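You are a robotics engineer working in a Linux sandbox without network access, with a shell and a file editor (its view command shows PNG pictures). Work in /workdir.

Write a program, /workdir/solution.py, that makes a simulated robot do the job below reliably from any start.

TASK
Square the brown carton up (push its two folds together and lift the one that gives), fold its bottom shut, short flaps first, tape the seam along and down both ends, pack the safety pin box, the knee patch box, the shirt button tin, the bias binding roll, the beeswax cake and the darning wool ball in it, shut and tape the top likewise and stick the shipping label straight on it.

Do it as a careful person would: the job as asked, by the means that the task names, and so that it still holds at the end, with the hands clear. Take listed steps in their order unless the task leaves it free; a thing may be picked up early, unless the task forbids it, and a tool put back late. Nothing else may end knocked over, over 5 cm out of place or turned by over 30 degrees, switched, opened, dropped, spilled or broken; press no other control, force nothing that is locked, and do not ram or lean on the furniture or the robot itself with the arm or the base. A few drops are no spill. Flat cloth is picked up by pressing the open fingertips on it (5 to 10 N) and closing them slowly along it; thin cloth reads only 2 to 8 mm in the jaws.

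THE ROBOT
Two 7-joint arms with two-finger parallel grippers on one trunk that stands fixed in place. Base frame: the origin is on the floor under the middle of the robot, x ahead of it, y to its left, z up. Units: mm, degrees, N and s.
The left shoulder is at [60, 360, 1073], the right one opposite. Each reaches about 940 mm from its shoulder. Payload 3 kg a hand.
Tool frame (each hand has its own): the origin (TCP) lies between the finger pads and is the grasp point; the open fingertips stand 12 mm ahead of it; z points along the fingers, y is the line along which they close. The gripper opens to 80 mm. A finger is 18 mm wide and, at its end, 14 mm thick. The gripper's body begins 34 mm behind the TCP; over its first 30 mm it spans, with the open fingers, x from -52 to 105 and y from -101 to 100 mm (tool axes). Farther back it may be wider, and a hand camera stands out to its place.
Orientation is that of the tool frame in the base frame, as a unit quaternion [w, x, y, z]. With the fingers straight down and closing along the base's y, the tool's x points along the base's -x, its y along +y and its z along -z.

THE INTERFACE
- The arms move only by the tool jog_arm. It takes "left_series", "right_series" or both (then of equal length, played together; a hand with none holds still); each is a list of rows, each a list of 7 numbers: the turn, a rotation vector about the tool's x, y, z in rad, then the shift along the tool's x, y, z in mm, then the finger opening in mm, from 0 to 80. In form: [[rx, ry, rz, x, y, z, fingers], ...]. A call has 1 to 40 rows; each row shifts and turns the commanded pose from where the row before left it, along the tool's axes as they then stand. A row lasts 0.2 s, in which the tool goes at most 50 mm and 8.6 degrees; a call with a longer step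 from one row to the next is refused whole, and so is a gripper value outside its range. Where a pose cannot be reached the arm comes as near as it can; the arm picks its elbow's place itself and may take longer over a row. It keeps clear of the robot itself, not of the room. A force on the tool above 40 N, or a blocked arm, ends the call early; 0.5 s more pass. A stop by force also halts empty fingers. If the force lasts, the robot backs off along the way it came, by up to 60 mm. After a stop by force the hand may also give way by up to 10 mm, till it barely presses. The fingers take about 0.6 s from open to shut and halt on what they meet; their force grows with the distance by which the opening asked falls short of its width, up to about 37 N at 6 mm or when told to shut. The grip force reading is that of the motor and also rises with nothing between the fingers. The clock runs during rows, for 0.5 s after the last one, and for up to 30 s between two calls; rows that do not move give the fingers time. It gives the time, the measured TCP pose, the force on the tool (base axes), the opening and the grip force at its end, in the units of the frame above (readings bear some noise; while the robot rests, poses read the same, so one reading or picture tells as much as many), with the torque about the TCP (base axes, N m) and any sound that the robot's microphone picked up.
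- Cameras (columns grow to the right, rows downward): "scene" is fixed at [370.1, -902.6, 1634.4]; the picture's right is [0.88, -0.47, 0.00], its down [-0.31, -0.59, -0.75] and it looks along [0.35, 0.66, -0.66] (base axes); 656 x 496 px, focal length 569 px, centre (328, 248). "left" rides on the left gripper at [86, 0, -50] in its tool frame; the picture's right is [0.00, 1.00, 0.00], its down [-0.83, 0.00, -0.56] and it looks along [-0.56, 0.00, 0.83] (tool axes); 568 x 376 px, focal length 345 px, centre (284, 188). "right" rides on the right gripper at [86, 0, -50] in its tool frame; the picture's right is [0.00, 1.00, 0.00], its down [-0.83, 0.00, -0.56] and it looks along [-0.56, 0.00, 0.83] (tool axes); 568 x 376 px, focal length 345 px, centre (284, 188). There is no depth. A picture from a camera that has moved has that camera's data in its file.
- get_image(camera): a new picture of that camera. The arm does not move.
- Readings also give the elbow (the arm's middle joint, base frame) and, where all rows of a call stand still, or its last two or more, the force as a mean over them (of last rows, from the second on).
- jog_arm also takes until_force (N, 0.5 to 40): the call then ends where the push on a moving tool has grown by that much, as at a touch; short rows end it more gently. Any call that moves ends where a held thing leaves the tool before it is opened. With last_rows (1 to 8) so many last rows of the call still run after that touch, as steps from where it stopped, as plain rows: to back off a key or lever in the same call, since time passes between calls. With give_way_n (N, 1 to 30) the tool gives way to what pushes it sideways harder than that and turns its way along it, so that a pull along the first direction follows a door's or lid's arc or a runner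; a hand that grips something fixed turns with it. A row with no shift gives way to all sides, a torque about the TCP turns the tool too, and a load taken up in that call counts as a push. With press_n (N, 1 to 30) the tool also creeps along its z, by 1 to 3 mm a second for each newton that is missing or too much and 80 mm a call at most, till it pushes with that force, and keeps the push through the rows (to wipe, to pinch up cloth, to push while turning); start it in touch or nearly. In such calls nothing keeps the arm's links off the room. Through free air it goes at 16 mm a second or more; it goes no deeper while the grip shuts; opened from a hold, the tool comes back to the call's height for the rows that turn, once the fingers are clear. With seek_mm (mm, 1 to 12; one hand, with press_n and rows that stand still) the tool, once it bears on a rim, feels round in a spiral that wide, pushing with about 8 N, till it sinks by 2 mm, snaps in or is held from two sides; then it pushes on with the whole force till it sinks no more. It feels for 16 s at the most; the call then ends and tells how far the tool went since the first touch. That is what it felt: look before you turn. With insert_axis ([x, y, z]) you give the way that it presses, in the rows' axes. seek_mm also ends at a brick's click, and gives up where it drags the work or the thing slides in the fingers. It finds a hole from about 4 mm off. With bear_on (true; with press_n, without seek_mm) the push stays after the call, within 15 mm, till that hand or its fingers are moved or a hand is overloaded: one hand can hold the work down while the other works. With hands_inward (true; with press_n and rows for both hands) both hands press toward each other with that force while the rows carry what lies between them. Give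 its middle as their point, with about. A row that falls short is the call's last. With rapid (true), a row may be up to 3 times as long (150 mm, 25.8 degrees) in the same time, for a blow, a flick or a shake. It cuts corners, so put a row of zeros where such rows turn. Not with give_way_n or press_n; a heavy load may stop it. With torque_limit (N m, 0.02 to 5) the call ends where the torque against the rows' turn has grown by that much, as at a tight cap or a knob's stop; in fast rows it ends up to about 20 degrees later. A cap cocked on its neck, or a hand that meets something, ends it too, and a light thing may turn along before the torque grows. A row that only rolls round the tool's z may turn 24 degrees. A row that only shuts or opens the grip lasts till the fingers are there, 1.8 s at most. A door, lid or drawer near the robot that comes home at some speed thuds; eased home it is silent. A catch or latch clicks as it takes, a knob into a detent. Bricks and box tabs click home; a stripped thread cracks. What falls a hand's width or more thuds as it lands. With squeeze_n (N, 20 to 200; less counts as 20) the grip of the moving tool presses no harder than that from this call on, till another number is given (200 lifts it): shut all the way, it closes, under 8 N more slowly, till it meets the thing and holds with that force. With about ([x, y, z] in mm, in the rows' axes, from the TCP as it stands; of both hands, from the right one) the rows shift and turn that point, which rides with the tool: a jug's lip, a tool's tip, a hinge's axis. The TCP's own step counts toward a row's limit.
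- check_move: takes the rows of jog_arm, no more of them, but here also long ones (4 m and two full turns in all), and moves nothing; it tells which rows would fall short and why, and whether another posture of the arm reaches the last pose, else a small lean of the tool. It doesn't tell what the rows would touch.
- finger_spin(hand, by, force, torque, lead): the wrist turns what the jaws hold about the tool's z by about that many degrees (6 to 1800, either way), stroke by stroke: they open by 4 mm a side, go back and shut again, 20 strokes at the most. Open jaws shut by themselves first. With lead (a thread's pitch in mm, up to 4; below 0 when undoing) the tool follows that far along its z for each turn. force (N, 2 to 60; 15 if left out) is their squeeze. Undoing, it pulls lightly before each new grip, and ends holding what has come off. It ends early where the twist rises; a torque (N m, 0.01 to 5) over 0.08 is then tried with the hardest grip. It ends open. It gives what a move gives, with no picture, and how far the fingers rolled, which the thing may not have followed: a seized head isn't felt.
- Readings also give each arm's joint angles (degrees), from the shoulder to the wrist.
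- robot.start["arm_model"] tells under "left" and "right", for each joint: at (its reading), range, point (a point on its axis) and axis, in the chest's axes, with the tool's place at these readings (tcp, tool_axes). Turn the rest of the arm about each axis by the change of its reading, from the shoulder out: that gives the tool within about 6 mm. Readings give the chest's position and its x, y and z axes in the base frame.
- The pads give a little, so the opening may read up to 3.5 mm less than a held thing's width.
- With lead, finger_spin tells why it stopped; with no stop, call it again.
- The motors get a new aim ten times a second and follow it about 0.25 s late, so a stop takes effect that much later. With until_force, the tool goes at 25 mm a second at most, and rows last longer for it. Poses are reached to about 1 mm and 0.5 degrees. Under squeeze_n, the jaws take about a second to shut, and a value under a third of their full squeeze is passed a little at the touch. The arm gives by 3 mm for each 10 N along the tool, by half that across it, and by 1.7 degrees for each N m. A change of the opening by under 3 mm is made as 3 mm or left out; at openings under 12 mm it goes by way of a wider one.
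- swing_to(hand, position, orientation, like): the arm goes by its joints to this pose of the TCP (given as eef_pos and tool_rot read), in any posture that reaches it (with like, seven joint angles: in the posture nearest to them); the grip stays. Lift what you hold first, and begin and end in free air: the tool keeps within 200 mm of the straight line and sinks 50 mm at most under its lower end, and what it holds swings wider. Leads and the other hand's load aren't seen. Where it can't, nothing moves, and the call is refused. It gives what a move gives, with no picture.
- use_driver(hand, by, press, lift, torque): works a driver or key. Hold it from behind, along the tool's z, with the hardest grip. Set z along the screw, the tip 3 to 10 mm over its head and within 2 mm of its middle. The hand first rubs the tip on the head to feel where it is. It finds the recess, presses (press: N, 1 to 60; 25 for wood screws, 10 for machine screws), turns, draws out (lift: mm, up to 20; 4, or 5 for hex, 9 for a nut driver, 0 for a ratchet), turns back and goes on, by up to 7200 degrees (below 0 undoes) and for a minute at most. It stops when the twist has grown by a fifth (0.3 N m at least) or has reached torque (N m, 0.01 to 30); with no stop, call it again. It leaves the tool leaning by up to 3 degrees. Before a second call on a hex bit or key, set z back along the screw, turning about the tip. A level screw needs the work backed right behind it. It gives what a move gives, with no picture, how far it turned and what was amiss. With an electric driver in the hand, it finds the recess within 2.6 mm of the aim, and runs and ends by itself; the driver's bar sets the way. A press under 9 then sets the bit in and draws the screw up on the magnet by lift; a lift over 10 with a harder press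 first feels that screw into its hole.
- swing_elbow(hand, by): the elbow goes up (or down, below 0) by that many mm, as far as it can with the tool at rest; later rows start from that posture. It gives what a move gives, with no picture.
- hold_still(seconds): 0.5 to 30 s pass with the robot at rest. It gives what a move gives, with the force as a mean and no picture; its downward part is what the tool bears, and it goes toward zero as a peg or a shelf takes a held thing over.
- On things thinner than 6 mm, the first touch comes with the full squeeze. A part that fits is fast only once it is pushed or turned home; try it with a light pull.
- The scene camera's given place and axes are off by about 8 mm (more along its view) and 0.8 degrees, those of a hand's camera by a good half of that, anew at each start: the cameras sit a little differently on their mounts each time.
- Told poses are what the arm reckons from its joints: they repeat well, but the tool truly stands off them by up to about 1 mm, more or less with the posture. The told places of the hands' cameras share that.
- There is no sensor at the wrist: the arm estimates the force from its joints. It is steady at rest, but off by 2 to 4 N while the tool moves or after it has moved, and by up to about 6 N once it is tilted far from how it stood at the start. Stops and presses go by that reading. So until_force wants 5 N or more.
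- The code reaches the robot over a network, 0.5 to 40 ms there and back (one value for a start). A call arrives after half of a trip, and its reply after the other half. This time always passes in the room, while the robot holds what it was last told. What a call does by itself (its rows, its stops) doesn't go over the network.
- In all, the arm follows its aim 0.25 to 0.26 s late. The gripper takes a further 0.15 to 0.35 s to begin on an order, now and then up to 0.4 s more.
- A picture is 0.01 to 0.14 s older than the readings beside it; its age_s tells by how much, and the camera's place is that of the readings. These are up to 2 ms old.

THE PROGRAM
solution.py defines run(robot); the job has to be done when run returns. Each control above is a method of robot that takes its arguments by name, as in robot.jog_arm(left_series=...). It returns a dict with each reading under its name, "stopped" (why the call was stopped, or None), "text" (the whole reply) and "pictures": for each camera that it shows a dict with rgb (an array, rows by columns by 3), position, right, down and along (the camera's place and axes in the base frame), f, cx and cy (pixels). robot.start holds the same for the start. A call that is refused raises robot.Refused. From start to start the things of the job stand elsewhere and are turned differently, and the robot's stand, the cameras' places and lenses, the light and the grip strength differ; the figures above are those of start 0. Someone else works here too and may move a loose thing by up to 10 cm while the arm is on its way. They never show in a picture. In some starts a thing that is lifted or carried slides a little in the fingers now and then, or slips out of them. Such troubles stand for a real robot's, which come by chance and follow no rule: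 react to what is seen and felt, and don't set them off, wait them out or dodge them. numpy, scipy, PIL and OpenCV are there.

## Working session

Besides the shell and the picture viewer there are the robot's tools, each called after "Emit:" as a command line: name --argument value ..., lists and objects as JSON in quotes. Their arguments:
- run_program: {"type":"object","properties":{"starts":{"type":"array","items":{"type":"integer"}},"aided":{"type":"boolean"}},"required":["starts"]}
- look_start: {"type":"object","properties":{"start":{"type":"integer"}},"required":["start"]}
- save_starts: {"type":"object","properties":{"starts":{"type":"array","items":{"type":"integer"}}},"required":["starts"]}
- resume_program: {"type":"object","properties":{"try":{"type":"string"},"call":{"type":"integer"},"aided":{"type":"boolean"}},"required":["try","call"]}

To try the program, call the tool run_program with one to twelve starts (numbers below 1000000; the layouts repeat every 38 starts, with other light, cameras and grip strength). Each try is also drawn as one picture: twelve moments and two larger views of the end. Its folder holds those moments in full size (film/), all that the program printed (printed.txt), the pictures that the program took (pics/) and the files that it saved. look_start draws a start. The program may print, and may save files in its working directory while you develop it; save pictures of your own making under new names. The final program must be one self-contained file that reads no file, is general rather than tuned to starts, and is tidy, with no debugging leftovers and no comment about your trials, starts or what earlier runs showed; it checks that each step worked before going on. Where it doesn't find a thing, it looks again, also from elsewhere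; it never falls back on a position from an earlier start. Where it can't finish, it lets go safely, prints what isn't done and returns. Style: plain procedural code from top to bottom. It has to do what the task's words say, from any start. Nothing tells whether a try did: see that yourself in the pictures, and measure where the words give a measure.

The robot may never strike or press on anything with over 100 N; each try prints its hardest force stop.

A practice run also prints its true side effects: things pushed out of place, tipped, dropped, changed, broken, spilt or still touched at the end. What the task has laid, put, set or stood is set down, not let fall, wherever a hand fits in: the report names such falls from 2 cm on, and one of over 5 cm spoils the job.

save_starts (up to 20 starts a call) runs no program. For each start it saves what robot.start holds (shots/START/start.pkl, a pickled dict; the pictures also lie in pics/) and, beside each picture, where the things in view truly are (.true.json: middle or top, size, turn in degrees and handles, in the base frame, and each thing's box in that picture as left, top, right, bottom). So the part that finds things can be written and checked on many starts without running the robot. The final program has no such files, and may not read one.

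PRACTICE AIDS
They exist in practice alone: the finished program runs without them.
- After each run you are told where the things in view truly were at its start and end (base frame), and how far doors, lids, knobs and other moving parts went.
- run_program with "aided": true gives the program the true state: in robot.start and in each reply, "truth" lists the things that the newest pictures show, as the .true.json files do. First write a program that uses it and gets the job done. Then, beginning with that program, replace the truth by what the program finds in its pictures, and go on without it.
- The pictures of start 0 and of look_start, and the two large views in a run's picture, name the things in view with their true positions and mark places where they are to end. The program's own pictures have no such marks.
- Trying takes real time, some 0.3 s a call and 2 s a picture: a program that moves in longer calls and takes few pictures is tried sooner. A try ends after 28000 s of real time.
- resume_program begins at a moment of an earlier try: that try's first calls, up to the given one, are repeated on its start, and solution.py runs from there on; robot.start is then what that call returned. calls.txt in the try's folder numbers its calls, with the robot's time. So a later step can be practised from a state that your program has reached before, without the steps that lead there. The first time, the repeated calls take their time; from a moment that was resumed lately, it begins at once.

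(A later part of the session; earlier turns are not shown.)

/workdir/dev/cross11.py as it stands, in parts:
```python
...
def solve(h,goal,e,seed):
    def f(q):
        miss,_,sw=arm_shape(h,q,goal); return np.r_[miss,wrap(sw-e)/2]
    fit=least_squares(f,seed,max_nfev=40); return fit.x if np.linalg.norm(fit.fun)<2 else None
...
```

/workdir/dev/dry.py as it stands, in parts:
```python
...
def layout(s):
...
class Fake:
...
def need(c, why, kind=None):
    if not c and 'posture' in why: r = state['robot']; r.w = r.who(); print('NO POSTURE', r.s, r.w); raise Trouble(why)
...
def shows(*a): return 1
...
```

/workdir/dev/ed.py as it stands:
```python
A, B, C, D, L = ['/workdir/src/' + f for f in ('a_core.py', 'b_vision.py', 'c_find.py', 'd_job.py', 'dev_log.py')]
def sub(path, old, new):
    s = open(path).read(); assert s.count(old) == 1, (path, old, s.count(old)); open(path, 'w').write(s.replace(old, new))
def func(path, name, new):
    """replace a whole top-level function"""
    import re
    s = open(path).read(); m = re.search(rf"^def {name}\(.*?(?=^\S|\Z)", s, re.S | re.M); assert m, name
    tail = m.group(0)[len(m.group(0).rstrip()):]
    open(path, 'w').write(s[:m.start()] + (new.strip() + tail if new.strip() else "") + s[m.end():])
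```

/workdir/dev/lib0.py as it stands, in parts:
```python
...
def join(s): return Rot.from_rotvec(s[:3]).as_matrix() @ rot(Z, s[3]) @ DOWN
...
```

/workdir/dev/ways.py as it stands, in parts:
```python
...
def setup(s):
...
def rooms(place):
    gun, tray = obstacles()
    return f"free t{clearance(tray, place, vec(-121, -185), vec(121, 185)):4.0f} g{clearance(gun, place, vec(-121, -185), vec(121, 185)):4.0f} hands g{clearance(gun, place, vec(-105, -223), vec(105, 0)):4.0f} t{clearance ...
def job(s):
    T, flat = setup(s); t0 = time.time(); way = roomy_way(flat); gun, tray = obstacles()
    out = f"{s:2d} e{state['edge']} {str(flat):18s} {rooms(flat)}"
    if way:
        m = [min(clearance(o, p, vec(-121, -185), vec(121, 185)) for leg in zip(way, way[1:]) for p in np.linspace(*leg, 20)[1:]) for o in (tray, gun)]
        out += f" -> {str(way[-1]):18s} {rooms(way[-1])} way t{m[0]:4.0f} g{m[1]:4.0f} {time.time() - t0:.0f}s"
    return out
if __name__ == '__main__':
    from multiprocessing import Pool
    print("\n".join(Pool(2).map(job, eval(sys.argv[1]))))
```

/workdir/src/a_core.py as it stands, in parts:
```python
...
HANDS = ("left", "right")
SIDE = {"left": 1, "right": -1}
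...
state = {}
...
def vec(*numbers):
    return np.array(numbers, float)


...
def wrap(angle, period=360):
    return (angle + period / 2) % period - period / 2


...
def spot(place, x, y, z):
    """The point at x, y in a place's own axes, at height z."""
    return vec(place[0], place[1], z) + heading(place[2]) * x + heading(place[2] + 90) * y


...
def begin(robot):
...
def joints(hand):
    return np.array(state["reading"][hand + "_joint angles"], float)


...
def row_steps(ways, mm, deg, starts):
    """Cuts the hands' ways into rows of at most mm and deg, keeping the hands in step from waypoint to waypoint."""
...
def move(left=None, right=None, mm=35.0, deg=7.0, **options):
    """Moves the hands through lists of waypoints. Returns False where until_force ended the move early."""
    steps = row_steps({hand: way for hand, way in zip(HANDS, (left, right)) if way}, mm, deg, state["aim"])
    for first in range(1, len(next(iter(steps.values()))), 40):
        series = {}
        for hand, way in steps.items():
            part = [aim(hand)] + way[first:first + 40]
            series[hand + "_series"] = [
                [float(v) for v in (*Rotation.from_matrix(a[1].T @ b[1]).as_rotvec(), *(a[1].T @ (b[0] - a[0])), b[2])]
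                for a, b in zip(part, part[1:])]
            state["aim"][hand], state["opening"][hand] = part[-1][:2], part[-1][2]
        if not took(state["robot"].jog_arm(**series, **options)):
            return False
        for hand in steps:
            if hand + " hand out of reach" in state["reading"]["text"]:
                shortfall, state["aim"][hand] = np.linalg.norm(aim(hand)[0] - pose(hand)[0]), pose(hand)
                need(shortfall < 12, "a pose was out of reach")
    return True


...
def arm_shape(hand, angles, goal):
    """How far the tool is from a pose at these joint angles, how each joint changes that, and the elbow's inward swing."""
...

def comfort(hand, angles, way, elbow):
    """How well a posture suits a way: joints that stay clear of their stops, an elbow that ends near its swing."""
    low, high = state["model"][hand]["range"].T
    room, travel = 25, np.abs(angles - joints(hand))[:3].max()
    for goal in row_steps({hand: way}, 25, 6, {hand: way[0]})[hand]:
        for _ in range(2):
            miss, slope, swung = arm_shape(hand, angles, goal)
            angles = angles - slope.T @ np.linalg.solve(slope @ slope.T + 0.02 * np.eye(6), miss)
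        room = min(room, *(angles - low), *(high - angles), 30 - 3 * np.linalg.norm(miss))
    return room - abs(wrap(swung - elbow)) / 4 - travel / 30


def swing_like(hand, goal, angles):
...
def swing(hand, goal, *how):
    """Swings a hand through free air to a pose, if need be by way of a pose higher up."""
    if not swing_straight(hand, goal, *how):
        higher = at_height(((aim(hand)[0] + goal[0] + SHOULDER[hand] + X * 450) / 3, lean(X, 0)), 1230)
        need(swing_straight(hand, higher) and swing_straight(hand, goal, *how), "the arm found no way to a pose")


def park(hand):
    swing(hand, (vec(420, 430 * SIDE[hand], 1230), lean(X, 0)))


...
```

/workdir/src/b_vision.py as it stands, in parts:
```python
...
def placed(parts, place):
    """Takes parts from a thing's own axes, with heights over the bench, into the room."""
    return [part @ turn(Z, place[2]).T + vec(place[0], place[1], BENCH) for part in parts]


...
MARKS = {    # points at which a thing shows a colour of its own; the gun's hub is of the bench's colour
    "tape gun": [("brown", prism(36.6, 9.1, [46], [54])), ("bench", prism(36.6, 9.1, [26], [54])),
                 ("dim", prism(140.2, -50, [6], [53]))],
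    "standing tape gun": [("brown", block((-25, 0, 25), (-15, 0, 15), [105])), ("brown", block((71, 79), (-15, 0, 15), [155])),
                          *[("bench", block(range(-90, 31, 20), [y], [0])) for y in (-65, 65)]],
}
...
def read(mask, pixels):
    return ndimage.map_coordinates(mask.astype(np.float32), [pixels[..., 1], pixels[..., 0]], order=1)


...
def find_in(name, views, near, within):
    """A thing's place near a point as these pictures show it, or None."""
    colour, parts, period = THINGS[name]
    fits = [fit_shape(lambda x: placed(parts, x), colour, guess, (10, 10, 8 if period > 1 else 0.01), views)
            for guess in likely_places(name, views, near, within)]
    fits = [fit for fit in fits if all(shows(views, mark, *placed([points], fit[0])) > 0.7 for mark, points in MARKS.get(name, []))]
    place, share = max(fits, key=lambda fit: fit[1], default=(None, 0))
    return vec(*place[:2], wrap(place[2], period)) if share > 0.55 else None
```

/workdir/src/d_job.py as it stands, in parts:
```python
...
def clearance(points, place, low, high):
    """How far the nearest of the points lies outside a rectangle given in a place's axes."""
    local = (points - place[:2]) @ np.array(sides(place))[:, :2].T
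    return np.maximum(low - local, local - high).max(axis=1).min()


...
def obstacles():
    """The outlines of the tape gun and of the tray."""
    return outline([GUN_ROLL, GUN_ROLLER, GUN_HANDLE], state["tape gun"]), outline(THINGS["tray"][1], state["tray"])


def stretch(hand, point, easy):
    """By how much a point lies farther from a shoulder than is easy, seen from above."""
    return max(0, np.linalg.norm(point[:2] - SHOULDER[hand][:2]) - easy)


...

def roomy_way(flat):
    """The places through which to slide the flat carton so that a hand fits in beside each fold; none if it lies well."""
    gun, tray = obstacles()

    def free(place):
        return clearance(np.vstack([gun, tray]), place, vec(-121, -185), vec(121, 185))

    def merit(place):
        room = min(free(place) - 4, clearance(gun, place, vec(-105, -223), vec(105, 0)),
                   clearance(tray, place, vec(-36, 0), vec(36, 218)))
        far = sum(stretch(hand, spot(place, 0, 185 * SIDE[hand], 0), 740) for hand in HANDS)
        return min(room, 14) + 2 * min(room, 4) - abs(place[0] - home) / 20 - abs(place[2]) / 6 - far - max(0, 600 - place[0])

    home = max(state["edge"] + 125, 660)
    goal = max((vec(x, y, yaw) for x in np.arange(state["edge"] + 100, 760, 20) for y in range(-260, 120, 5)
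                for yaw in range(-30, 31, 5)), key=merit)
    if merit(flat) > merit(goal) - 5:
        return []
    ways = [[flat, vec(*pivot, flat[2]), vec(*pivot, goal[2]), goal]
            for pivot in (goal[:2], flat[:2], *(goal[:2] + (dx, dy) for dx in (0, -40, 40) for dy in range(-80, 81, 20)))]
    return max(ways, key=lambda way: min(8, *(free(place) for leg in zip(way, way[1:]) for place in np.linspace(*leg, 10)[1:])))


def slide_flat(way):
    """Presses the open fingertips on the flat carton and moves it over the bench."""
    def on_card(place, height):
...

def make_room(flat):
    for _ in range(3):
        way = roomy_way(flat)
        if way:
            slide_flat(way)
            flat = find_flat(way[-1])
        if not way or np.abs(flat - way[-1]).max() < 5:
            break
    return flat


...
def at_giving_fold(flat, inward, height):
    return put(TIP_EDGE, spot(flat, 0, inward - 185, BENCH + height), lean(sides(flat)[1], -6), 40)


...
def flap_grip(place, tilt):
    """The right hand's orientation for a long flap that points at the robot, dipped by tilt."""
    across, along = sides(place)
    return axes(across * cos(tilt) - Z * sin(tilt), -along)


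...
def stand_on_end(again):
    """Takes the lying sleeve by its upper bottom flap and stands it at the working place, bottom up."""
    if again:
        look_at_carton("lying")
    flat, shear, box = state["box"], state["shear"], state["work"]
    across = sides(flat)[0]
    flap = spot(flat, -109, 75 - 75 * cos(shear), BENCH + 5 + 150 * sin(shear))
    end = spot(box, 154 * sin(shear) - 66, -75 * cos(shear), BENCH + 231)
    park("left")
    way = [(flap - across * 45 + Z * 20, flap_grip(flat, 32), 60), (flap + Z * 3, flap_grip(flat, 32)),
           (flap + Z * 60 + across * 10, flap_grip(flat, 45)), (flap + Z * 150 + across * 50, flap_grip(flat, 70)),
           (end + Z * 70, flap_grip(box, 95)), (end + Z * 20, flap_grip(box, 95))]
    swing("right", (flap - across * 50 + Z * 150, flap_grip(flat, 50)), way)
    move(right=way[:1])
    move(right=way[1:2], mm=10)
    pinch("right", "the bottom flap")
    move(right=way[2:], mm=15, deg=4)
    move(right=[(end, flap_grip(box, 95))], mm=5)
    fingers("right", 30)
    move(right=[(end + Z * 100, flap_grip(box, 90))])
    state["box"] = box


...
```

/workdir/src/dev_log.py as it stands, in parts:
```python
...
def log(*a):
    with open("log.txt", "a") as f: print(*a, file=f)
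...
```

```bash
cd /workdir; python3 - <<'E'
import sys; sys.path.insert(0,'dev')
from ed import *
func(A, 'comfort', '''
def comfort(hand, angles, way, elbow):
    """How well a posture suits a way: joints that stay clear of their stops and keep up, an elbow that ends near its swing."""
    low, high = state["model"][hand]["range"].T
    room, lag, travel = 25, 0, np.abs(angles - joints(hand))[:3].max()
    for goal in row_steps({hand: way}, 25, 6, {hand: way[0]})[hand]:
        for _ in range(2):
            miss, slope, swung = arm_shape(hand, angles, goal)
            angles = angles - slope.T @ np.linalg.solve(slope @ slope.T + 0.02 * np.eye(6), miss)
        room, lag = min(room, *(angles - low), *(high - angles)), max(lag, np.linalg.norm(miss))
    return min(room, 30 - 3 * lag) + 3 * min(room - 8, 0) - abs(wrap(swung - elbow)) / 4 - travel / 30
''')
sub(A, 'need(shortfall < 12, "a pose was out of reach")', 'need(shortfall < 12, "a pose was out of reach", Miss)')
sub(D, '''swing("right", (flap - across * 50 + Z * 150, flap_grip(flat, 50)), way)''', '''swing("right", (flap - across * 50 + Z * 150, flap_grip(flat, 50)), way, -50 if again else -25)''')
sub(B, '''    fits = [fit for fit in fits if all(shows(views, mark, *placed([points], fit[0])) > 0.7 for mark, points in MARKS.get(name, []))]
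    place, share = max(fits, key=lambda fit: fit[1], default=(None, 0))
    return vec(*place[:2], wrap(place[2], period)) if share > 0.55 else None''',
'''    good = [(share - rank / 8, *place) for rank, (place, share) in enumerate(fits) if share > 0.55
            and all(shows(views, mark, *placed([points], place)) > 0.7 for mark, points in MARKS.get(name, []))]
    return vec(*max(good)[1:3], wrap(max(good)[3], period)) if good else None''')
E
cat > dev/st3.py <<'E'
import sys; sys.path.insert(0,'/workdir/dev')
import dry
from dry import *
def job(a):
    x, y, yaw = a
    r = Fake(0, layout(0)); begin(r); park('right'); park('left'); r.obs = {}
    state.update(box=vec(x, y, yaw), shear=36, work=vec(600, -10, 5), edge=480); r.log = {}
    swing("right", at_giving_fold(state['box'], -30, 220)); q = []
    _s = r.swing_to
    def sw(**k): out = _s(**k); q.append(r.q['right'].copy()); return out
    r.swing_to = sw; r.log = {}
    stand_on_end(False)
    sl = min(v for k, v in r.log.items() if k[1] == 'slack r' and not k[0].startswith('SW')); re = min(v for k, v in r.log.items() if k[1] == 'REACH r'); ob = min(v for k, v in r.log.items() if k[1] == 'obs r')
    return f"{a} q{q[-1]} slack {sl[0]/2:.0f} {sl[1][:2]} reach {re[0]:.0f} obs {ob[0]:.0f} {ob[1]}"
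from multiprocessing import Pool
print("\n".join(Pool(2).map(job, [(x, y, yaw) for x in (545, 580, 620, 670, 730) for y in (-40, -200) for yaw in (-15, 0, 12, 30)])))
E
OMP_NUM_THREADS=1 python3 dev/st3.py
```

```text
NO POSTURE 0 top@topmultiprocessing.pool.RemoteTraceback: 
"""
Traceback (most recent call last):
  File "/workdir/dev/st3.py", line 8, in job
    swing("right", at_giving_fold(state['box'], -30, 220)); q = []
    ~~~~~^^^^^^^^^^^^^^^^^^^^^^^^^^^^^^^^^^^^^^^^^^^^^^^^^
  File "<string>", line 302, in swing
  File "<string>", line 296, in swing_straight
  File "/workdir/dev/dry.py", line 79, in need
    if not c and 'posture' in why: r = state['robot']; r.w = r.who(); print('NO POSTURE', r.s, r.w); raise Trouble(why)
                                                                                                     ^^^^^^^^^^^^^^^^^^
dry.Trouble: no posture reaches a pose
"""

The above exception was the direct cause of the following exception:

Traceback (most recent call last):
  File "/workdir/dev/st3.py", line 16, in <module>
    print("\n".join(Pool(2).map(job, [(x, y, yaw) for x in (545, 580, 620, 670, 730) for y in (-40, -200) for yaw in (-15, 0, 12, 30)])))
                    ~~~~~~~~~~~^^^^^^^^^^^^^^^^^^^^^^^^^^^^^^^^^^^^^^^^^^^^^^^^^^^^^^^^^^^^^^^^^^^^^^^^^^^^^^^^^^^^^^^^^^^^^^^^^^^^^^^^
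dry.Trouble: no posture reaches a pose
```

```bash
cd /workdir; sed -i 's/swing("right", at_giving_fold(state\[.box.\], -30, 220)); q = \[\]/swing("right", at_giving_fold(vec(min(x, 680), y, min(yaw, 15)), -30, 220)); q = []/' dev/st3.py; OMP_NUM_THREADS=1 python3 dev/st3.py 2>&1 | tail -45
```

```text
(545, -40, -15) q[ 58. -15.   1. 133. -46.  58.   8.] slack 34 j4 reach 19 obs 231 bench/hand
(545, -40, 0) q[-68.  42. 133. 143. -73.  72.   8.] slack 22 j4 reach 19 obs 50 bench/hand
(545, -40, 12) q[-77.  51. 135. 150. -77.  65.  -5.] slack 14 j4 reach 19 obs 15 bench/hand
(545, -40, 30) q[ 96. -68. -51. 156. -80.  59. -30.] slack 8 j4 reach 19 obs 213 bench/hand
(545, -200, -15) q[ 43. -40.   0. 156. -45.  50.  -6.] slack 11 j4 reach 19 obs 231 bench/hand
(545, -200, 0) q[ 58. -55. -21. 163. -59.  51. -18.] slack 2 j4 reach 19 obs 248 bench/hand
(545, -200, 12) q[ 71. -75. -39. 166. -72.  62. -30.] slack 1 j4 reach -63 obs 248 bench/hand
(545, -200, 30) q[ 68. -91. -51. 166. -71.  64. -60.] slack 2 j4 reach -152 obs 213 bench/hand
(580, -40, -15) q[ 53. -12.   2. 130. -46.  56.   5.] slack 37 j4 reach 19 obs 157 bench/hand
(580, -40, 0) q[-72.  36. 131. 140. -72.  65.   4.] slack 25 j4 reach 20 obs 79 bench/hand
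(580, -40, 12) q[-73.  51. 128. 147. -80.  65.  -7.] slack 18 j4 reach 19 obs 27 bench/hand
(580, -40, 30) q[-78.  70. 123. 152. -85.  62. -32.] slack 13 j4 reach 20 obs -48 bench/hand
(580, -200, -15) q[ 38. -34.   0. 152. -46.  46.  -8.] slack 15 j4 reach 19 obs 157 bench/hand
(580, -200, 0) q[ 58. -49. -25. 159. -62.  47. -18.] slack 8 j4 reach 19 obs 178 bench/hand
(580, -200, 12) q[ 67. -64. -41. 162. -71.  52. -32.] slack 3 j4 reach 19 obs 178 bench/hand
(580, -200, 30) q[ 68. -80. -54. 162. -71.  55. -61.] slack 5 j4 reach 19 obs 133 bench/hand
(620, -40, -15) q[ 47.  -8.   4. 126. -47.  53.   2.] slack 41 j4 reach 19 obs 93 bench/hand
(620, -40, 0) q[-55.  50. 118. 135. -84.  78.   4.] slack 28 j4 reach 19 obs 51 bench/hand
(620, -40, 12) q[-69.  52. 122. 142. -84.  65. -10.] slack 22 j4 reach 19 obs 29 bench/hand
(620, -40, 30) q[-78.  65. 119. 147. -85.  57. -35.] slack 19 j4 reach 19 obs -24 bench/hand
(620, -200, -15) q[ 34. -28.   0. 148. -47.  42. -10.] slack 21 j4 reach 19 obs 93 bench/hand
(620, -200, 0) q[-96.  57. 133. 152. -79.  63. -12.] slack 11 j4 reach 19 obs -13 bench/hand
(620, -200, 12) q[-109.   59.  133.  157.  -74.   49.  -32.] slack 10 j4 reach 19 obs -2 bench/hand
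(620, -200, 30) q[-106.   77.  121.  156.  -75.   54.  -61.] slack 12 j4 reach 19 obs -71 bench/hand
(670, -40, -15) q[ 31.  -2.  15. 121. -46.  50.  -1.] slack 47 j4 reach 19 obs 29 bench/hand
(670, -40, 0) q[ 12. -13.  27. 134. -38.  31. -22.] slack 37 j4 reach 19 obs 50 bench/hand
(670, -40, 12) q[-70.  44. 116. 136. -82.  55. -14.] slack 31 j4 reach 19 obs 29 bench/hand
(670, -40, 30) q[ 61. -22. -35. 145. -33.  15. -68.] slack 1 j6 reach -107 obs 29 bench/hand
(670, -200, -15) q[-79.  43. 123. 138. -79.  71.   4.] slack 27 j4 reach 19 obs 29 bench/hand
(670, -200, 0) q[-93.  50. 126. 146. -81.  58. -14.] slack 20 j4 reach 19 obs 36 bench/hand
(670, -200, 12) q[-97.  59. 123. 149. -82.  53. -31.] slack 18 j4 reach 19 obs 5 bench/hand
(670, -200, 30) q[-100.   72.  116.  148.  -77.   51.  -62.] slack 18 j2 reach 19 obs -45 bench/hand
(730, -40, -15) q[ -1.   7.  45. 112. -52.  52.  -3.] slack 55 j4 reach 20 obs 29 bench/hand
(730, -40, 0) q[-54.  30. 101. 122. -75.  55.  -7.] slack 44 j4 reach 19 obs 29 bench/hand
(730, -40, 12) q[ 27.  -7.   2. 132. -35.  20. -43.] slack 33 j5 reach 19 obs 29 bench/hand
(730, -40, 30) q[-121.   11.  146.  137.   -9.   12.  -88.] slack 1 j6 reach -50 obs 29 bench/hand
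(730, -200, -15) q[-11. -14.  35. 134. -35.  30. -23.] slack 38 j4 reach 19 obs 29 bench/hand
(730, -200, 0) q[ 18. -16.   0. 142. -36.  20. -42.] slack 30 j5 reach 19 obs 29 bench/hand
(730, -200, 12) q[-108.   32.  124.  141.  -64.   28.  -41.] slack 3 j5 reach 19 obs 29 bench/hand
(730, -200, 30) q[-100.   49.  111.  140.  -61.   32.  -71.] slack 27 j5 reach 19 obs 29 bench/hand
```

```bash
cd /workdir; for r in 088_start9 088_start16 088_start33 088_start17 092_start46 092_start55 092_start56 092_start50 092_start53; do echo $r; grep -E "==== 1|slide_flat.* jog|fit flat" runs/$r/log.txt | awk '/==== 1/{f=1} f' | grep -v -E "slide_flat:(788|789|793|753|754|758)" | cut -c1-140 | head -12; done
```

```text
088_start9
==== 1 squaring the carton up call 28 cpu 9 [613.3   2.3 119.8]
[32] slide_flat:756 jog t=69 |r 614,2,905.5 F=-4.9,-3.4,17.9 g=80.0
[33] slide_flat:757 jog t=77 |r 668,-137,905.6 F=4.3,-2.8,16.8 g=79.6 C[589, -91, 882]/-20/0 BWk=178 
   fit flat [ 658.3 -116.4   69.6] -> [ 656.9 -116.3   69.8] shear 2.3 share 0.99 [ 0. -0.  1. -1.]
[42] slide_flat:756 jog t=98 |r 657,-116,905.3 F=-4.6,-1.8,16.7 g=80.0
[43] slide_flat:757 jog t=102 |r 667,-135,905.5 F=3.5,-1.3,17.3 g=80.0 C[649, -61, 882]/-76/0 BWk=178 
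   fit flat [ 666.  -135.7   14. ] -> [ 664.9 -134.4   13.8] shear 2.3 share 1.00 [ 1.  0. -0. -2.]
[52] slide_flat:756 jog t=122 |r 665,-134,905.4 F=-7.1,-2.2,18.9 g=80.0 C[649, -61, 882]/-76/0 BWk=178 
[53] slide_flat:757 jog t=123 |r 667,-134,905.3 F=3.0,-0.7,16.9 g=80.0 C[667, -59, 882]/-89/0 BWk=178 
   fit flat [ 665.9 -136.4    1.2] -> [ 665.4 -135.1    1.1] shear 2.2 share 1.00 [ 0.  1. -0. -1.]
   fit flat [ 665.4 -135.1    1.1] -> [ 665.8 -135.1    1.1] shear 2.1 share 0.99 [ 0.  2. -0. -2.]
==== 10 packing call 223 cpu 33 [598.3 -70.3  54.4]
088_start16
==== 1 squaring the carton up call 28 cpu 9 [670.5 -90.4  62. ]
[32] slide_flat:756 jog t=65 |r 671,-90,904.7 F=-4.2,-3.1,15.2 g=79.8 C[605, -55, 882]/-28/0 BWk=178 
[33] slide_flat:757 jog t=69 |r 658,-114,904.5 F=3.4,-0.9,14.9 g=79.8 C[609, -47, 882]/-52/0 BWk=178 
   fit flat [ 654.  -108.8   37.9] -> [ 653.2 -107.8   37.7] shear 2.1 share 0.99 [1. 0. 1. 1.]
[42] slide_flat:756 jog t=88 |r 653,-108,904.5 F=-5.5,-2.6,15.0 g=80.0 C[608, -47, 882]/-52/0 BWk=178 
[43] slide_flat:757 jog t=91 |r 659,-115,904.5 F=2.7,-2.2,15.3 g=80.0 C[654, -40, 882]/-85/0 BWk=178 
   fit flat [ 660.  -117.1    5.1] -> [ 659.  -115.9    4.8] shear 2.0 share 1.00 [ 0.  0. -1. -0.]
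   fit flat [ 659.  -115.9    4.8] -> [ 659.4 -114.7    4.7] shear 1.7 share 0.93 [-0.  1.  0. -1.]
==== 10 packing call 203 cpu 30 [599.1 -66.2  54.5]
==== 11 raising the long flaps call 277 cpu 38 [599.1 -66.2  54.5]
==== 12 folding the top call 286 cpu 39 [599.2 -66.1  54.5]
==== 13 taping the top call 320 cpu 41 [598.9 -13.6   5.2]
088_start33
==== 1 squaring the carton up call 28 cpu 8 [614.4 -37.1  71.1]
[32] slide_flat:756 jog t=67 |r 615,-37,904.8 F=-4.3,-1.1,18.6 g=79.8
[33] slide_flat:757 jog t=71 |r 663,-30,905.0 F=3.6,0.6,14.7 g=79.8 C[616, 40, 882]/-56/0 BWk=178 
   fit flat [658.5 -22.9  34.2] -> [657.5 -22.2  34. ] shear 2.2 share 0.99 [ 0.  0.  1. -0.]
[42] slide_flat:756 jog t=91 |r 657,-22,904.9 F=-6.1,-2.4,17.0 g=79.8
[43] slide_flat:757 jog t=94 |r 662,-29,904.9 F=2.1,0.9,13.9 g=79.8 C[643, 45, 882]/-77/0 BWk=178 
   fit flat [661.6 -29.5  13.6] -> [660.5 -28.1  13.3] shear 2.2 share 1.00 [ 1.  1. -0. -1.]
[52] slide_flat:756 jog t=113 |r 661,-28,905.0 F=-5.8,-0.9,17.1 g=80.0
[53] slide_flat:757 jog t=114 |r 663,-29,904.9 F=2.8,-0.1,15.2 g=79.8 C[653, 46, 882]/-84/0 BWk=178 
   fit flat [659.5 -30.1   5.8] -> [658.6 -28.5   5.5] shear 2.3 share 1.00 [ 0.  1. -0. -1.]
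   fit flat [658.6 -28.5   5.5] -> [659.6 -29.3   5.6] shear 2.1 share 0.99 [ 0.  2.  0. -2.]
==== 10 packing call 220 cpu 32 [601.1  -8.6  54.8]
088_start17
==== 1 squaring the carton up call 31 cpu 10 [726.6 -76.7  30. ]
[35] slide_flat:756 jog t=78 |r 727,-76,904.9 F=-8.8,-3.4,18.9 g=80.0 C[690, -12, 882]/-60/0 BWk=178 
[36] slide_flat:757 jog t=81 |r 659,-75,905.0 F=-0.2,-3.7,16.9 g=80.0 C[650, -2, 882]/-82/0 BWk=178 
   fit flat [659.2 -77.2   7.9] -> [659.2 -75.6   7.6] shear 2.0 share 0.99 [ 0.  1. -0.  1.]
   fit flat [659.2 -75.6   7.6] -> [658.6 -76.4   7.6] shear 1.6 share 0.93 [ 1.  2. -1.  0.]
==== 10 packing call 202 cpu 27 [602.9 -69.1  54.5]
092_start46
==== 1 squaring the carton up call 28 cpu 9 [699.5  -4.9  35.8]
[32] slide_flat:791 jog t=65 |r 700,-5,905.0 F=-6.5,-1.5,15.5 g=80.0
[33] slide_flat:792 jog t=68 |r 659,-30,904.8 F=3.8,2.4,14.7 g=79.8
   fit flat [657.3 -28.   24.9] -> [657.2 -27.2  24.6] shear 2.0 share 1.00 [2. 1. 0. 0.]
   fit flat [657.2 -27.2  24.6] -> [657.9 -27.3  24.8] shear 1.9 share 0.97 [ 1.  3. -0. -0.]
092_start55
==== 1 squaring the carton up call 28 cpu 9 [728.1 -76.7  30.1]
[32] slide_flat:791 jog t=66 |r 728,-77,904.4 F=-4.2,-2.3,13.9 g=79.9
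[33] slide_flat:792 jog t=70 |r 655,-74,904.8 F=3.4,-1.7,15.4 g=79.9
   fit flat [652.  -75.2  21.8] -> [652.2 -74.5  21.5] shear 1.9 share 0.99 [ 1.  0. -0.  0.]
   fit flat [652.2 -74.5  21.5] -> [653.4 -75.3  21.4] shear 2.1 share 0.98 [ 0.  2. -0.  0.]
==== 10 packing call 196 cpu 27 [602.4 -63.3  55.4]
==== 11 raising the long flaps call 269 cpu 33 [602.4 -63.3  55.4]
==== 12 folding the top call 278 cpu 34 [602.6 -62.8  55.4]
==== 13 taping the top call 312 cpu 36 [613.8 -12.    4.9]
==== 14 labelling call 354 cpu 39 [609.1 -14.    6.5]
092_start56
==== 1 squaring the carton up call 28 cpu 9 [639.3 -81.2  36.1]
[32] slide_flat:791 jog t=65 |r 639,-81,904.5 F=-5.5,-3.0,17.1 g=79.9
[33] slide_flat:792 jog t=68 |r 667,-65,904.8 F=1.7,1.2,14.5 g=79.9
   fit flat [664.2 -64.4  11.1] -> [663.8 -63.4  11. ] shear 1.7 share 1.00 [-0.  0. -0. -1.]
   fit flat [663.8 -63.4  11. ] -> [664.  -64.5  11.1] shear 1.7 share 0.99 [ 0.  3. -0. -2.]
092_start50
==== 1 squaring the carton up call 28 cpu 9 [559.2 -74.6   8.4]
[32] slide_flat:790 jog t=66 |r 560,-76,1069.5 F=-1.2,-0.8,0.4 g=79.9
   fit flat [559.  -75.5   8.9] -> [559.1 -74.3   8.6] shear 2.3 share 0.98 [1. 1. 0. 1.]
[40] slide_flat:791 jog t=83 |r 559,-74,904.7 F=-7.7,-4.6,23.7 g=79.9
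[41] slide_flat:792 jog t=86 |r 612,-1,904.7 F=-7.5,-8.7,20.6 g=79.9
   fit flat [614.5  -6.7  18.5] -> [613.4  -5.3  18.2] shear 2.2 share 1.00 [ 1. -0. -1. -3.]
[50] slide_flat:791 jog t=106 |r 614,-5,904.9 F=-5.6,-5.7,22.9 g=79.9
[51] slide_flat:792 jog t=110 |r 614,-1,904.8 F=-6.0,-9.9,19.9 g=79.9
   fit flat [613.2  -1.6  28.2] -> [612.5  -1.1  28. ] shear 1.9 share 1.00 [ 1.  1.  0. -2.]
   fit flat [612.5  -1.1  28. ] -> [614.3  -1.7  27.6] shear 2.3 share 0.97 [ 4.  1. -1. -4.]
==== 10 packing call 215 cpu 33 [600.4 -23.5  55.4]
==== 11 raising the long flaps call 290 cpu 40 [600.4 -23.5  55.4]
092_start53
==== 1 squaring the carton up call 28 cpu 8 [600.5 -44.9  17.6]
[32] slide_flat:791 jog t=66 |r 601,-45,904.3 F=-7.3,-2.5,18.5 g=80.0
[33] slide_flat:792 jog t=70 |r 711,-25,904.4 F=2.5,1.0,14.7 g=80.0
   fit flat [705.1 -23.4   1.8] -> [704.9 -22.1   1.7] shear 2.0 share 1.00 [-0.  0. -0. -1.]
[42] slide_flat:791 jog t=90 |r 705,-22,904.5 F=-6.2,-2.4,15.1 g=80.0
[43] slide_flat:792 jog t=91 |r 711,-25,904.5 F=2.0,-0.9,15.1 g=80.0
   fit flat [707.5 -25.9  -6.8] -> [707.4 -24.5  -7. ] shear 2.0 share 1.00 [-0. -0.  0. -0.]
[52] slide_flat:791 jog t=111 |r 708,-24,904.4 F=-5.4,-2.4,15.1 g=80.0
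[53] slide_flat:792 jog t=112 |r 710,-25,904.4 F=1.1,0.6,13.6 g=79.9
   fit flat [708.  -25.8 -10.1] -> [708.  -24.2 -10.2] shear 2.1 share 1.00 [-0.  0.  0. -0.]
   fit flat [708.  -24.2 -10.2] -> [708.6 -25.  -10.3] shear 1.9 share 0.99 [ 1.  1. -1. -2.]
==== 10 packing call 217 cpu 30 [600.3 -69.8  55.2]
```

```bash
cd /workdir; for f in a_core b_vision c_find d_job; do diff src_v3/$f.py src/$f.py | grep -c '^[<>]'; done; grep -n "if again else\|rank / 8\|def swing_like\|3 \* min(room - 8\|\"dim\"" src/*.py | cut -c1-170
```

```text
33
10
9
32
src/a_core.py:274:    return min(room, 30 - 3 * lag) + 3 * min(room - 8, 0) - abs(wrap(swung - elbow)) / 4 - travel / 30
src/a_core.py:277:def swing_like(hand, goal, angles):
src/b_vision.py:66:                 ("dim", prism(140.2, -50, [6], [53]))],
src/b_vision.py:98:    masks = {"bench": bench, "brown": brown, "dark": dark, "dim": light < 0.68, "brown or black": brown | dark,
src/b_vision.py:240:    good = [(share - rank / 8, *place) for rank, (place, share) in enumerate(fits) if share > 0.55
src/d_job.py:169:    swing("right", (flap - across * 50 + Z * 150, flap_grip(flat, 50)), way, -50 if again else -25)
```

```bash
cd /workdir; python3 - <<'E'
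import sys; sys.path.insert(0,'dev')
from ed import *
sub(D, "way, -50 if again else -25)", "way, -50 * again)")
func(D, 'roomy_way', '''
def roomy_way(flat):
    """The places through which to slide the flat carton so that a hand fits in beside each fold; none if it lies well."""
    gun, tray = obstacles()
    things, nearest = np.vstack([gun, tray]), max(state["edge"] + 100, 580)

    def free(place):
        return clearance(things, place, vec(-121, -185), vec(121, 185))

    def merit(place):
        room = min(free(place), clearance(gun, place, vec(-105, -223), vec(105, 0)), clearance(tray, place, vec(-36, 0), vec(36, 218)))
        far = sum(stretch(hand, spot(place, 0, 185 * SIDE[hand], 0), 740) for hand in HANDS)
        awkward = far + max(0, nearest - place[0]) / 2 + max(0, abs(place[2]) - 15) / 2
        return min(room, 14) + 2 * min(room, 4) - awkward - np.abs(place - flat) @ (0.03, 0.03, 0.1)

    goals = [vec(x, y, yaw) for x in np.arange(nearest - 20, 760, 15) for y in range(-260, 120, 5) for yaw in range(-30, 31, 5)]
    least, enough = min(free(flat) - 1, 10), merit(flat) + 5
    for goal in itertools.takewhile(lambda place: merit(place) > enough, sorted(goals, key=merit, reverse=True)):
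        for pivot in (goal[:2], flat[:2], (goal[:2] + flat[:2]) / 2):
            way = [flat, vec(*pivot, flat[2]), vec(*pivot, goal[2]), goal]
            lagging = [way[2], vec(*goal[:2], (flat[2] + goal[2]) / 2)]        # the carton turns less than the hand
            if all(free(place) > least for leg in (*zip(way, way[1:]), lagging) for place in np.linspace(*leg, 10)):
                return way
    return []
''')
s = open('dev/ways.py').read()
s = s[:s.index('def job(s)')] + '''def job(s):
    T, flat = setup(s); t0 = time.time(); gun, tray = obstacles()
    out = f"{s:2d} e{state['edge']} {str(flat):17s} {rooms(flat)}"; n = 0
    for _ in range(4):
        way = roomy_way(flat)
        if not way: break
        flat = vec(*way[-1][:2], flat[2] + 0.55 * (way[-1][2] - flat[2])); n += 1
    if n: out += f" -{n}> {str(flat):17s} {rooms(flat)} {time.time() - t0:.0f}s"
    return out
''' + s[s.index("if __name__"):]
open('dev/ways.py', 'w').write(s)
E
OMP_NUM_THREADS=1 python3 dev/ways.py "range(38)"
```

```text
 0 e536 [ 696. -159.   20.] free t  25 g  33 hands g  -5 t  24 far   0 -1> [ 661. -150.   17.] free t  22 g  54 hands g  16 t  16 far   0 2s
 1 e484 [ 665. -164.   15.] free t  21 g  17 hands g -21 t  54 far   0 -2> [ 594. -145.   15.] free t  34 g  54 hands g  16 t 109 far   0 5s
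 2 e388 [535. -85.   0.]  free t  53 g  36 hands g  -2 t  41 far   0 -1> [590. -65.   0.]  free t  33 g  56 hands g  18 t  14 far   0 3s
 3 e584 [727.   2.  10.]  free t  49 g  96 hands g  58 t  16 far   0
 4 e476 [ 662. -166.   -7.] free t  98 g   8 hands g -30 t  65 far   0 -1> [ 665. -120.   -6.] free t  53 g  55 hands g  17 t  20 far   0 3s
 5 e484 [ 604. -200.  -16.] free t  59 g  18 hands g  28 t  30 far   0
 6 e532 [670. -53.   9.]  free t  33 g  49 hands g  11 t  27 far   0
 7 e532 [685. -85.   0.]  free t  77 g  34 hands g  -4 t  44 far   0 -1> [687. -65.   0.]  free t  56 g  54 hands g  16 t  23 far   0 2s
 8 e536 [699.  -5.  36.]  free t  60 g  57 hands g  20 t 111 far  35 -2> [706.  -5.  19.]  free t  36 g  81 hands g  43 t  67 far   0 3s
 9 e380 [615.   2. 120.]  free t   4 g 178 hands g 210 t 119 far 108 -3> [620. -45.  25.]  free t  19 g  93 hands g  62 t  16 far   0 6s
10 e436 [591. -37.  -8.]  free t  42 g  23 hands g -15 t  17 far   0 -1> [590. -25.  -1.]  free t  18 g  44 hands g   6 t   7 far   0 3s
11 e532 [731.   0.   0.]  free t  94 g  28 hands g -10 t  70 far   0 -1> [732.  25.   0.]  free t  69 g  53 hands g  15 t  49 far   0 2s
12 e432 [559. -75.   8.]  free t  44 g   6 hands g -32 t  80 far   0 -1> [575. -25.   9.]  free t  12 g  53 hands g  15 t  49 far   0 3s
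13 e432 [588. -34.  27.]  free t   7 g  48 hands g  10 t  81 far   0
14 e376 [535. -35.  -0.]  free t  36 g  35 hands g  -3 t   3 far   0 -1> [755. -35.  -0.]  free t  36 g  36 hands g  15 t  14 far   0 3s
15 e428 [601. -45.  18.]  free t  26 g  23 hands g -15 t  32 far   0 -1> [590. -25.  13.]  free t  15 g  47 hands g   9 t  17 far   0 3s
16 e585 [670. -90.  62.]  free t  97 g 126 hands g 142 t 178 far  55 -2> [695. -90.  25.]  free t  17 g  38 hands g  34 t  44 far   0 2s
17 e532 [728. -77.  30.]  free t  34 g  26 hands g  -7 t  31 far  31 -2> [732. -70.  18.]  free t  47 g  50 hands g  12 t  25 far   0 3s
18 e484 [639. -81.  36.]  free t  62 g  11 hands g -12 t  99 far   0 -2> [639. -65.  19.]  free t  36 g  53 hands g  15 t  59 far   0 5s
19 e585 [ 607. -153.  -14.] free t  65 g   6 hands g -27 t  32 far   0 -1> [ 695. -130.  -12.] free t  25 g  50 hands g  12 t  13 far   0 2s
20 e585 [ 635. -135.    0.] free t  21 g  35 hands g  -3 t -12 far   0 -1> [ 725. -135.    0.] free t  21 g  35 hands g  -3 t  -4 far   0 2s
21 e585 [ 685. -185.    0.] free t  61 g  26 hands g -12 t  57 far   0 -1> [ 695. -155.    0.] free t  37 g  56 hands g  18 t  32 far   0 2s
22 e585 [ 581. -169.   -8.] free t  31 g  45 hands g   8 t  -2 far   0 -1> [ 695. -170.   -6.] free t  19 g  60 hands g  22 t  14 far   1 1s
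23 e585 [619.   7.  11.]  free t  32 g  57 hands g  19 t   2 far   0 -1> [710.   5.   2.]  free t  38 g  49 hands g  11 t  15 far   0 2s
24 e585 [701. -72.  16.]  free t  42 g  62 hands g  24 t  65 far   0
25 e585 [ 567. -148.    0.] free t  79 g  31 hands g  -7 t  58 far   0 -1> [ 695. -125.    0.] free t  51 g  54 hands g  16 t  25 far   0 1s
26 e585 [ 716. -131.   10.] free t  74 g  41 hands g   3 t  41 far   0 -1> [ 710. -120.   10.] free t  62 g  52 hands g  14 t  29 far   0 2s
27 e532 [ 685. -135.   -0.] free t  32 g  36 hands g  -2 t  18 far   0 -1> [ 657. -125.    3.] free t  25 g  50 hands g  12 t  16 far   0 2s
28 e585 [ 735. -188.   21.] free t  67 g  18 hands g -17 t  80 far   1 -1> [ 725. -165.   18.] free t  54 g  48 hands g  10 t  61 far   0 1s
29 e585 [661.   3.  12.]  free t  50 g  38 hands g  -0 t  24 far   0 -1> [710.  25.  11.]  free t  38 g  50 hands g  12 t  11 far   0 1s
30 e585 [ 592. -171.    2.] free t 141 g   8 hands g -30 t 108 far   0 -1> [ 695. -120.    1.] free t  90 g  56 hands g  18 t  61 far   0 2s
31 e585 [ 635. -185.    0.] free t  26 g  36 hands g  -2 t  -0 far   0 -1> [ 680. -185.    0.] free t  25 g  36 hands g  -2 t  -3 far   0 1s
32 e585 [585. -35.   0.]  free t 109 g  26 hands g -12 t  81 far   0 -1> [695.  -5.   0.]  free t  79 g  56 hands g  18 t  46 far   0 2s
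33 e585 [614. -37.  71.]  free t 109 g  98 hands g 114 t 194 far  35 -2> [695. -25.  26.]  free t  90 g  39 hands g  54 t  82 far   0 2s
34 e584 [ 694. -199.  -10.] free t  29 g   7 hands g   1 t  15 far  25 -2> [ 694. -190.   10.] free t  26 g  44 hands g   6 t   7 far   0 2s
35 e585 [651. -73.   1.]  free t  88 g  -9 hands g -47 t  55 far   0 -1> [725. -20.  -5.]  free t  22 g  50 hands g  12 t  11 far   0 2s
36 e585 [535. -35.   0.]  free t  39 g  26 hands g -12 t  15 far   0 -1> [695. -15.  -3.]  free t  32 g  51 hands g  13 t  21 far   0 1s
37 e584 [ 734. -134.   -0.] free t  78 g  36 hands g  -2 t  45 far   2 -1> [ 739. -115.   -0.] free t  59 g  55 hands g  17 t  26 far   0 2s
```

```bash
cd /workdir; python3 - <<'E'
import sys; sys.path.insert(0,'dev')
from ed import *
sub(D, '''    things, nearest = np.vstack([gun, tray]), max(state["edge"] + 100, 580)
''', '''    things, nearest = np.vstack([gun, tray]), max(state["edge"] + 100, 560)
''')
sub(D, '''        awkward = far + max(0, nearest - place[0]) / 2 + max(0, abs(place[2]) - 15) / 2
''', '''        near = max(0, nearest - place[0], 310 - stretch("right", spot(place, -330, 0, 0), 0))
        awkward = far + near / 3 + max(0, place[2] - 10, -place[2] - 15) / 1.5
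''')
sub(D, "np.arange(nearest - 20, 760, 15)", "np.arange(nearest, 760, 15)")
sub(D, '''def make_room(flat):
    for _ in range(3):''', '''def make_room(flat):
    for _ in range(5):''')
E
OMP_NUM_THREADS=1 python3 dev/ways.py "range(38)" | sed 's/free t.*far *[0-9]* -/ -/'
```

```text
 0 e536 [ 696. -159.   20.]  -1> [ 666. -150.   14.] free t  24 g  53 hands g  15 t  14 far   0 2s
 1 e484 [ 665. -164.   15.]  -4> [ 584. -140.  -13.] free t  35 g  21 hands g  10 t  26 far   0 6s
 2 e388 [535. -85.   0.]   -1> [560. -65.   0.]  free t  33 g  56 hands g  18 t  21 far   0 3s
 3 e584 [727.   2.  10.]  free t  49 g  96 hands g  58 t  16 far   0
 4 e476 [ 662. -166.   -7.]  -1> [ 666. -120.   -6.] free t  53 g  55 hands g  17 t  20 far   0 3s
 5 e484 [ 604. -200.  -16.] free t  59 g  18 hands g  28 t  30 far   0
 6 e532 [670. -53.   9.]  free t  33 g  49 hands g  11 t  27 far   0
 7 e532 [685. -85.   0.]   -1> [692. -65.   0.]  free t  56 g  54 hands g  16 t  23 far   0 2s
 8 e536 [699.  -5.  36.]   -2> [696.  -5.  15.]  free t  37 g  87 hands g  49 t  65 far   0 3s
 9 e380 [615.   2. 120.]   -4> [620. -45.  15.]  free t  33 g 122 hands g  84 t  15 far   0 6s
10 e436 [591. -37.  -8.]   -1> [560. -25.   2.]  free t  19 g  47 hands g   9 t  13 far   0 3s
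11 e532 [731.   0.   0.]   -1> [737.  25.   0.]  free t  69 g  53 hands g  15 t  50 far   0 2s
12 e432 [559. -75.   8.]   -1> [560. -25.   9.]  free t  21 g  55 hands g  17 t  58 far   0 3s
13 e432 [588. -34.  27.]   -2> [560. -40.   3.]  free t  16 g  50 hands g  12 t  26 far   0 5s
14 e376 [535. -35.  -0.]   -1> [755. -35.  -0.]  free t  36 g  36 hands g  15 t  14 far   0 3s
15 e428 [601. -45.  18.]   -1> [560. -25.  13.]  free t  19 g  54 hands g  16 t  21 far   0 3s
16 e585 [670. -90.  62.]   -3> [685. -90.  15.]  free t  16 g  56 hands g  20 t  32 far   0 2s
17 e532 [728. -77.  30.]   -2> [722. -75.  14.]  free t  60 g  52 hands g  14 t  31 far   0 3s
18 e484 [639. -81.  36.]   -2> [644. -70.  15.]  free t  38 g  50 hands g  12 t  55 far   0 4s
19 e585 [ 607. -153.  -14.]  -1> [ 700. -130.  -12.] free t  24 g  51 hands g  13 t  13 far   5 1s
20 e585 [ 635. -135.    0.]  -1> [ 730. -135.    0.] free t  21 g  35 hands g  -3 t  -4 far   0 1s
21 e585 [ 685. -185.    0.]  -1> [ 685. -155.    0.] free t  41 g  56 hands g  18 t  35 far   0 1s
22 e585 [ 581. -169.   -8.]  -2> [ 715. -170.   -2.] free t  24 g  59 hands g  21 t  17 far   5 2s
23 e585 [619.   7.  11.]   -1> [700.   5.   2.]  free t  37 g  50 hands g  12 t  15 far   0 1s
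24 e585 [701. -72.  16.]  free t  42 g  62 hands g  24 t  65 far   0
25 e585 [ 567. -148.    0.]  -1> [ 685. -125.    0.] free t  51 g  54 hands g  16 t  26 far   0 1s
26 e585 [ 716. -131.   10.]  -1> [ 715. -115.   10.] free t  58 g  56 hands g  18 t  25 far   0 1s
27 e532 [ 685. -135.   -0.]  -1> [ 662. -125.    3.] free t  24 g  50 hands g  12 t  15 far   0 2s
28 e585 [ 735. -188.   21.]  -2> [ 730. -170.   12.] free t  58 g  50 hands g  12 t  62 far   0 2s
29 e585 [661.   3.  12.]   -1> [685.  20.  11.]  free t  39 g  49 hands g  11 t  12 far   0 1s
30 e585 [ 592. -171.    2.]  -1> [ 685. -120.    1.] free t  90 g  56 hands g  18 t  61 far   0 1s
31 e585 [ 635. -185.    0.]  -1> [ 685. -185.    0.] free t  25 g  36 hands g  -2 t  -3 far   0 1s
32 e585 [585. -35.   0.]   -1> [685.  -5.   0.]  free t  79 g  56 hands g  18 t  46 far   0 1s
33 e585 [614. -37.  71.]   -3> [685. -15.  16.]  free t 110 g  35 hands g  16 t  82 far   0 2s
34 e584 [ 694. -199.  -10.]  -3> [ 684. -190.    8.] free t  29 g  44 hands g   6 t   7 far   0 3s
35 e585 [651. -73.   1.]   -2> [715. -20.  -8.]  free t  18 g  51 hands g  13 t  11 far   0 2s
36 e585 [535. -35.   0.]   -1> [685. -15.  -3.]  free t  32 g  51 hands g  13 t  19 far   0 1s
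37 e584 [ 734. -134.   -0.]  -1> [ 729. -115.   -0.] free t  59 g  55 hands g  17 t  26 far   0 1s
```

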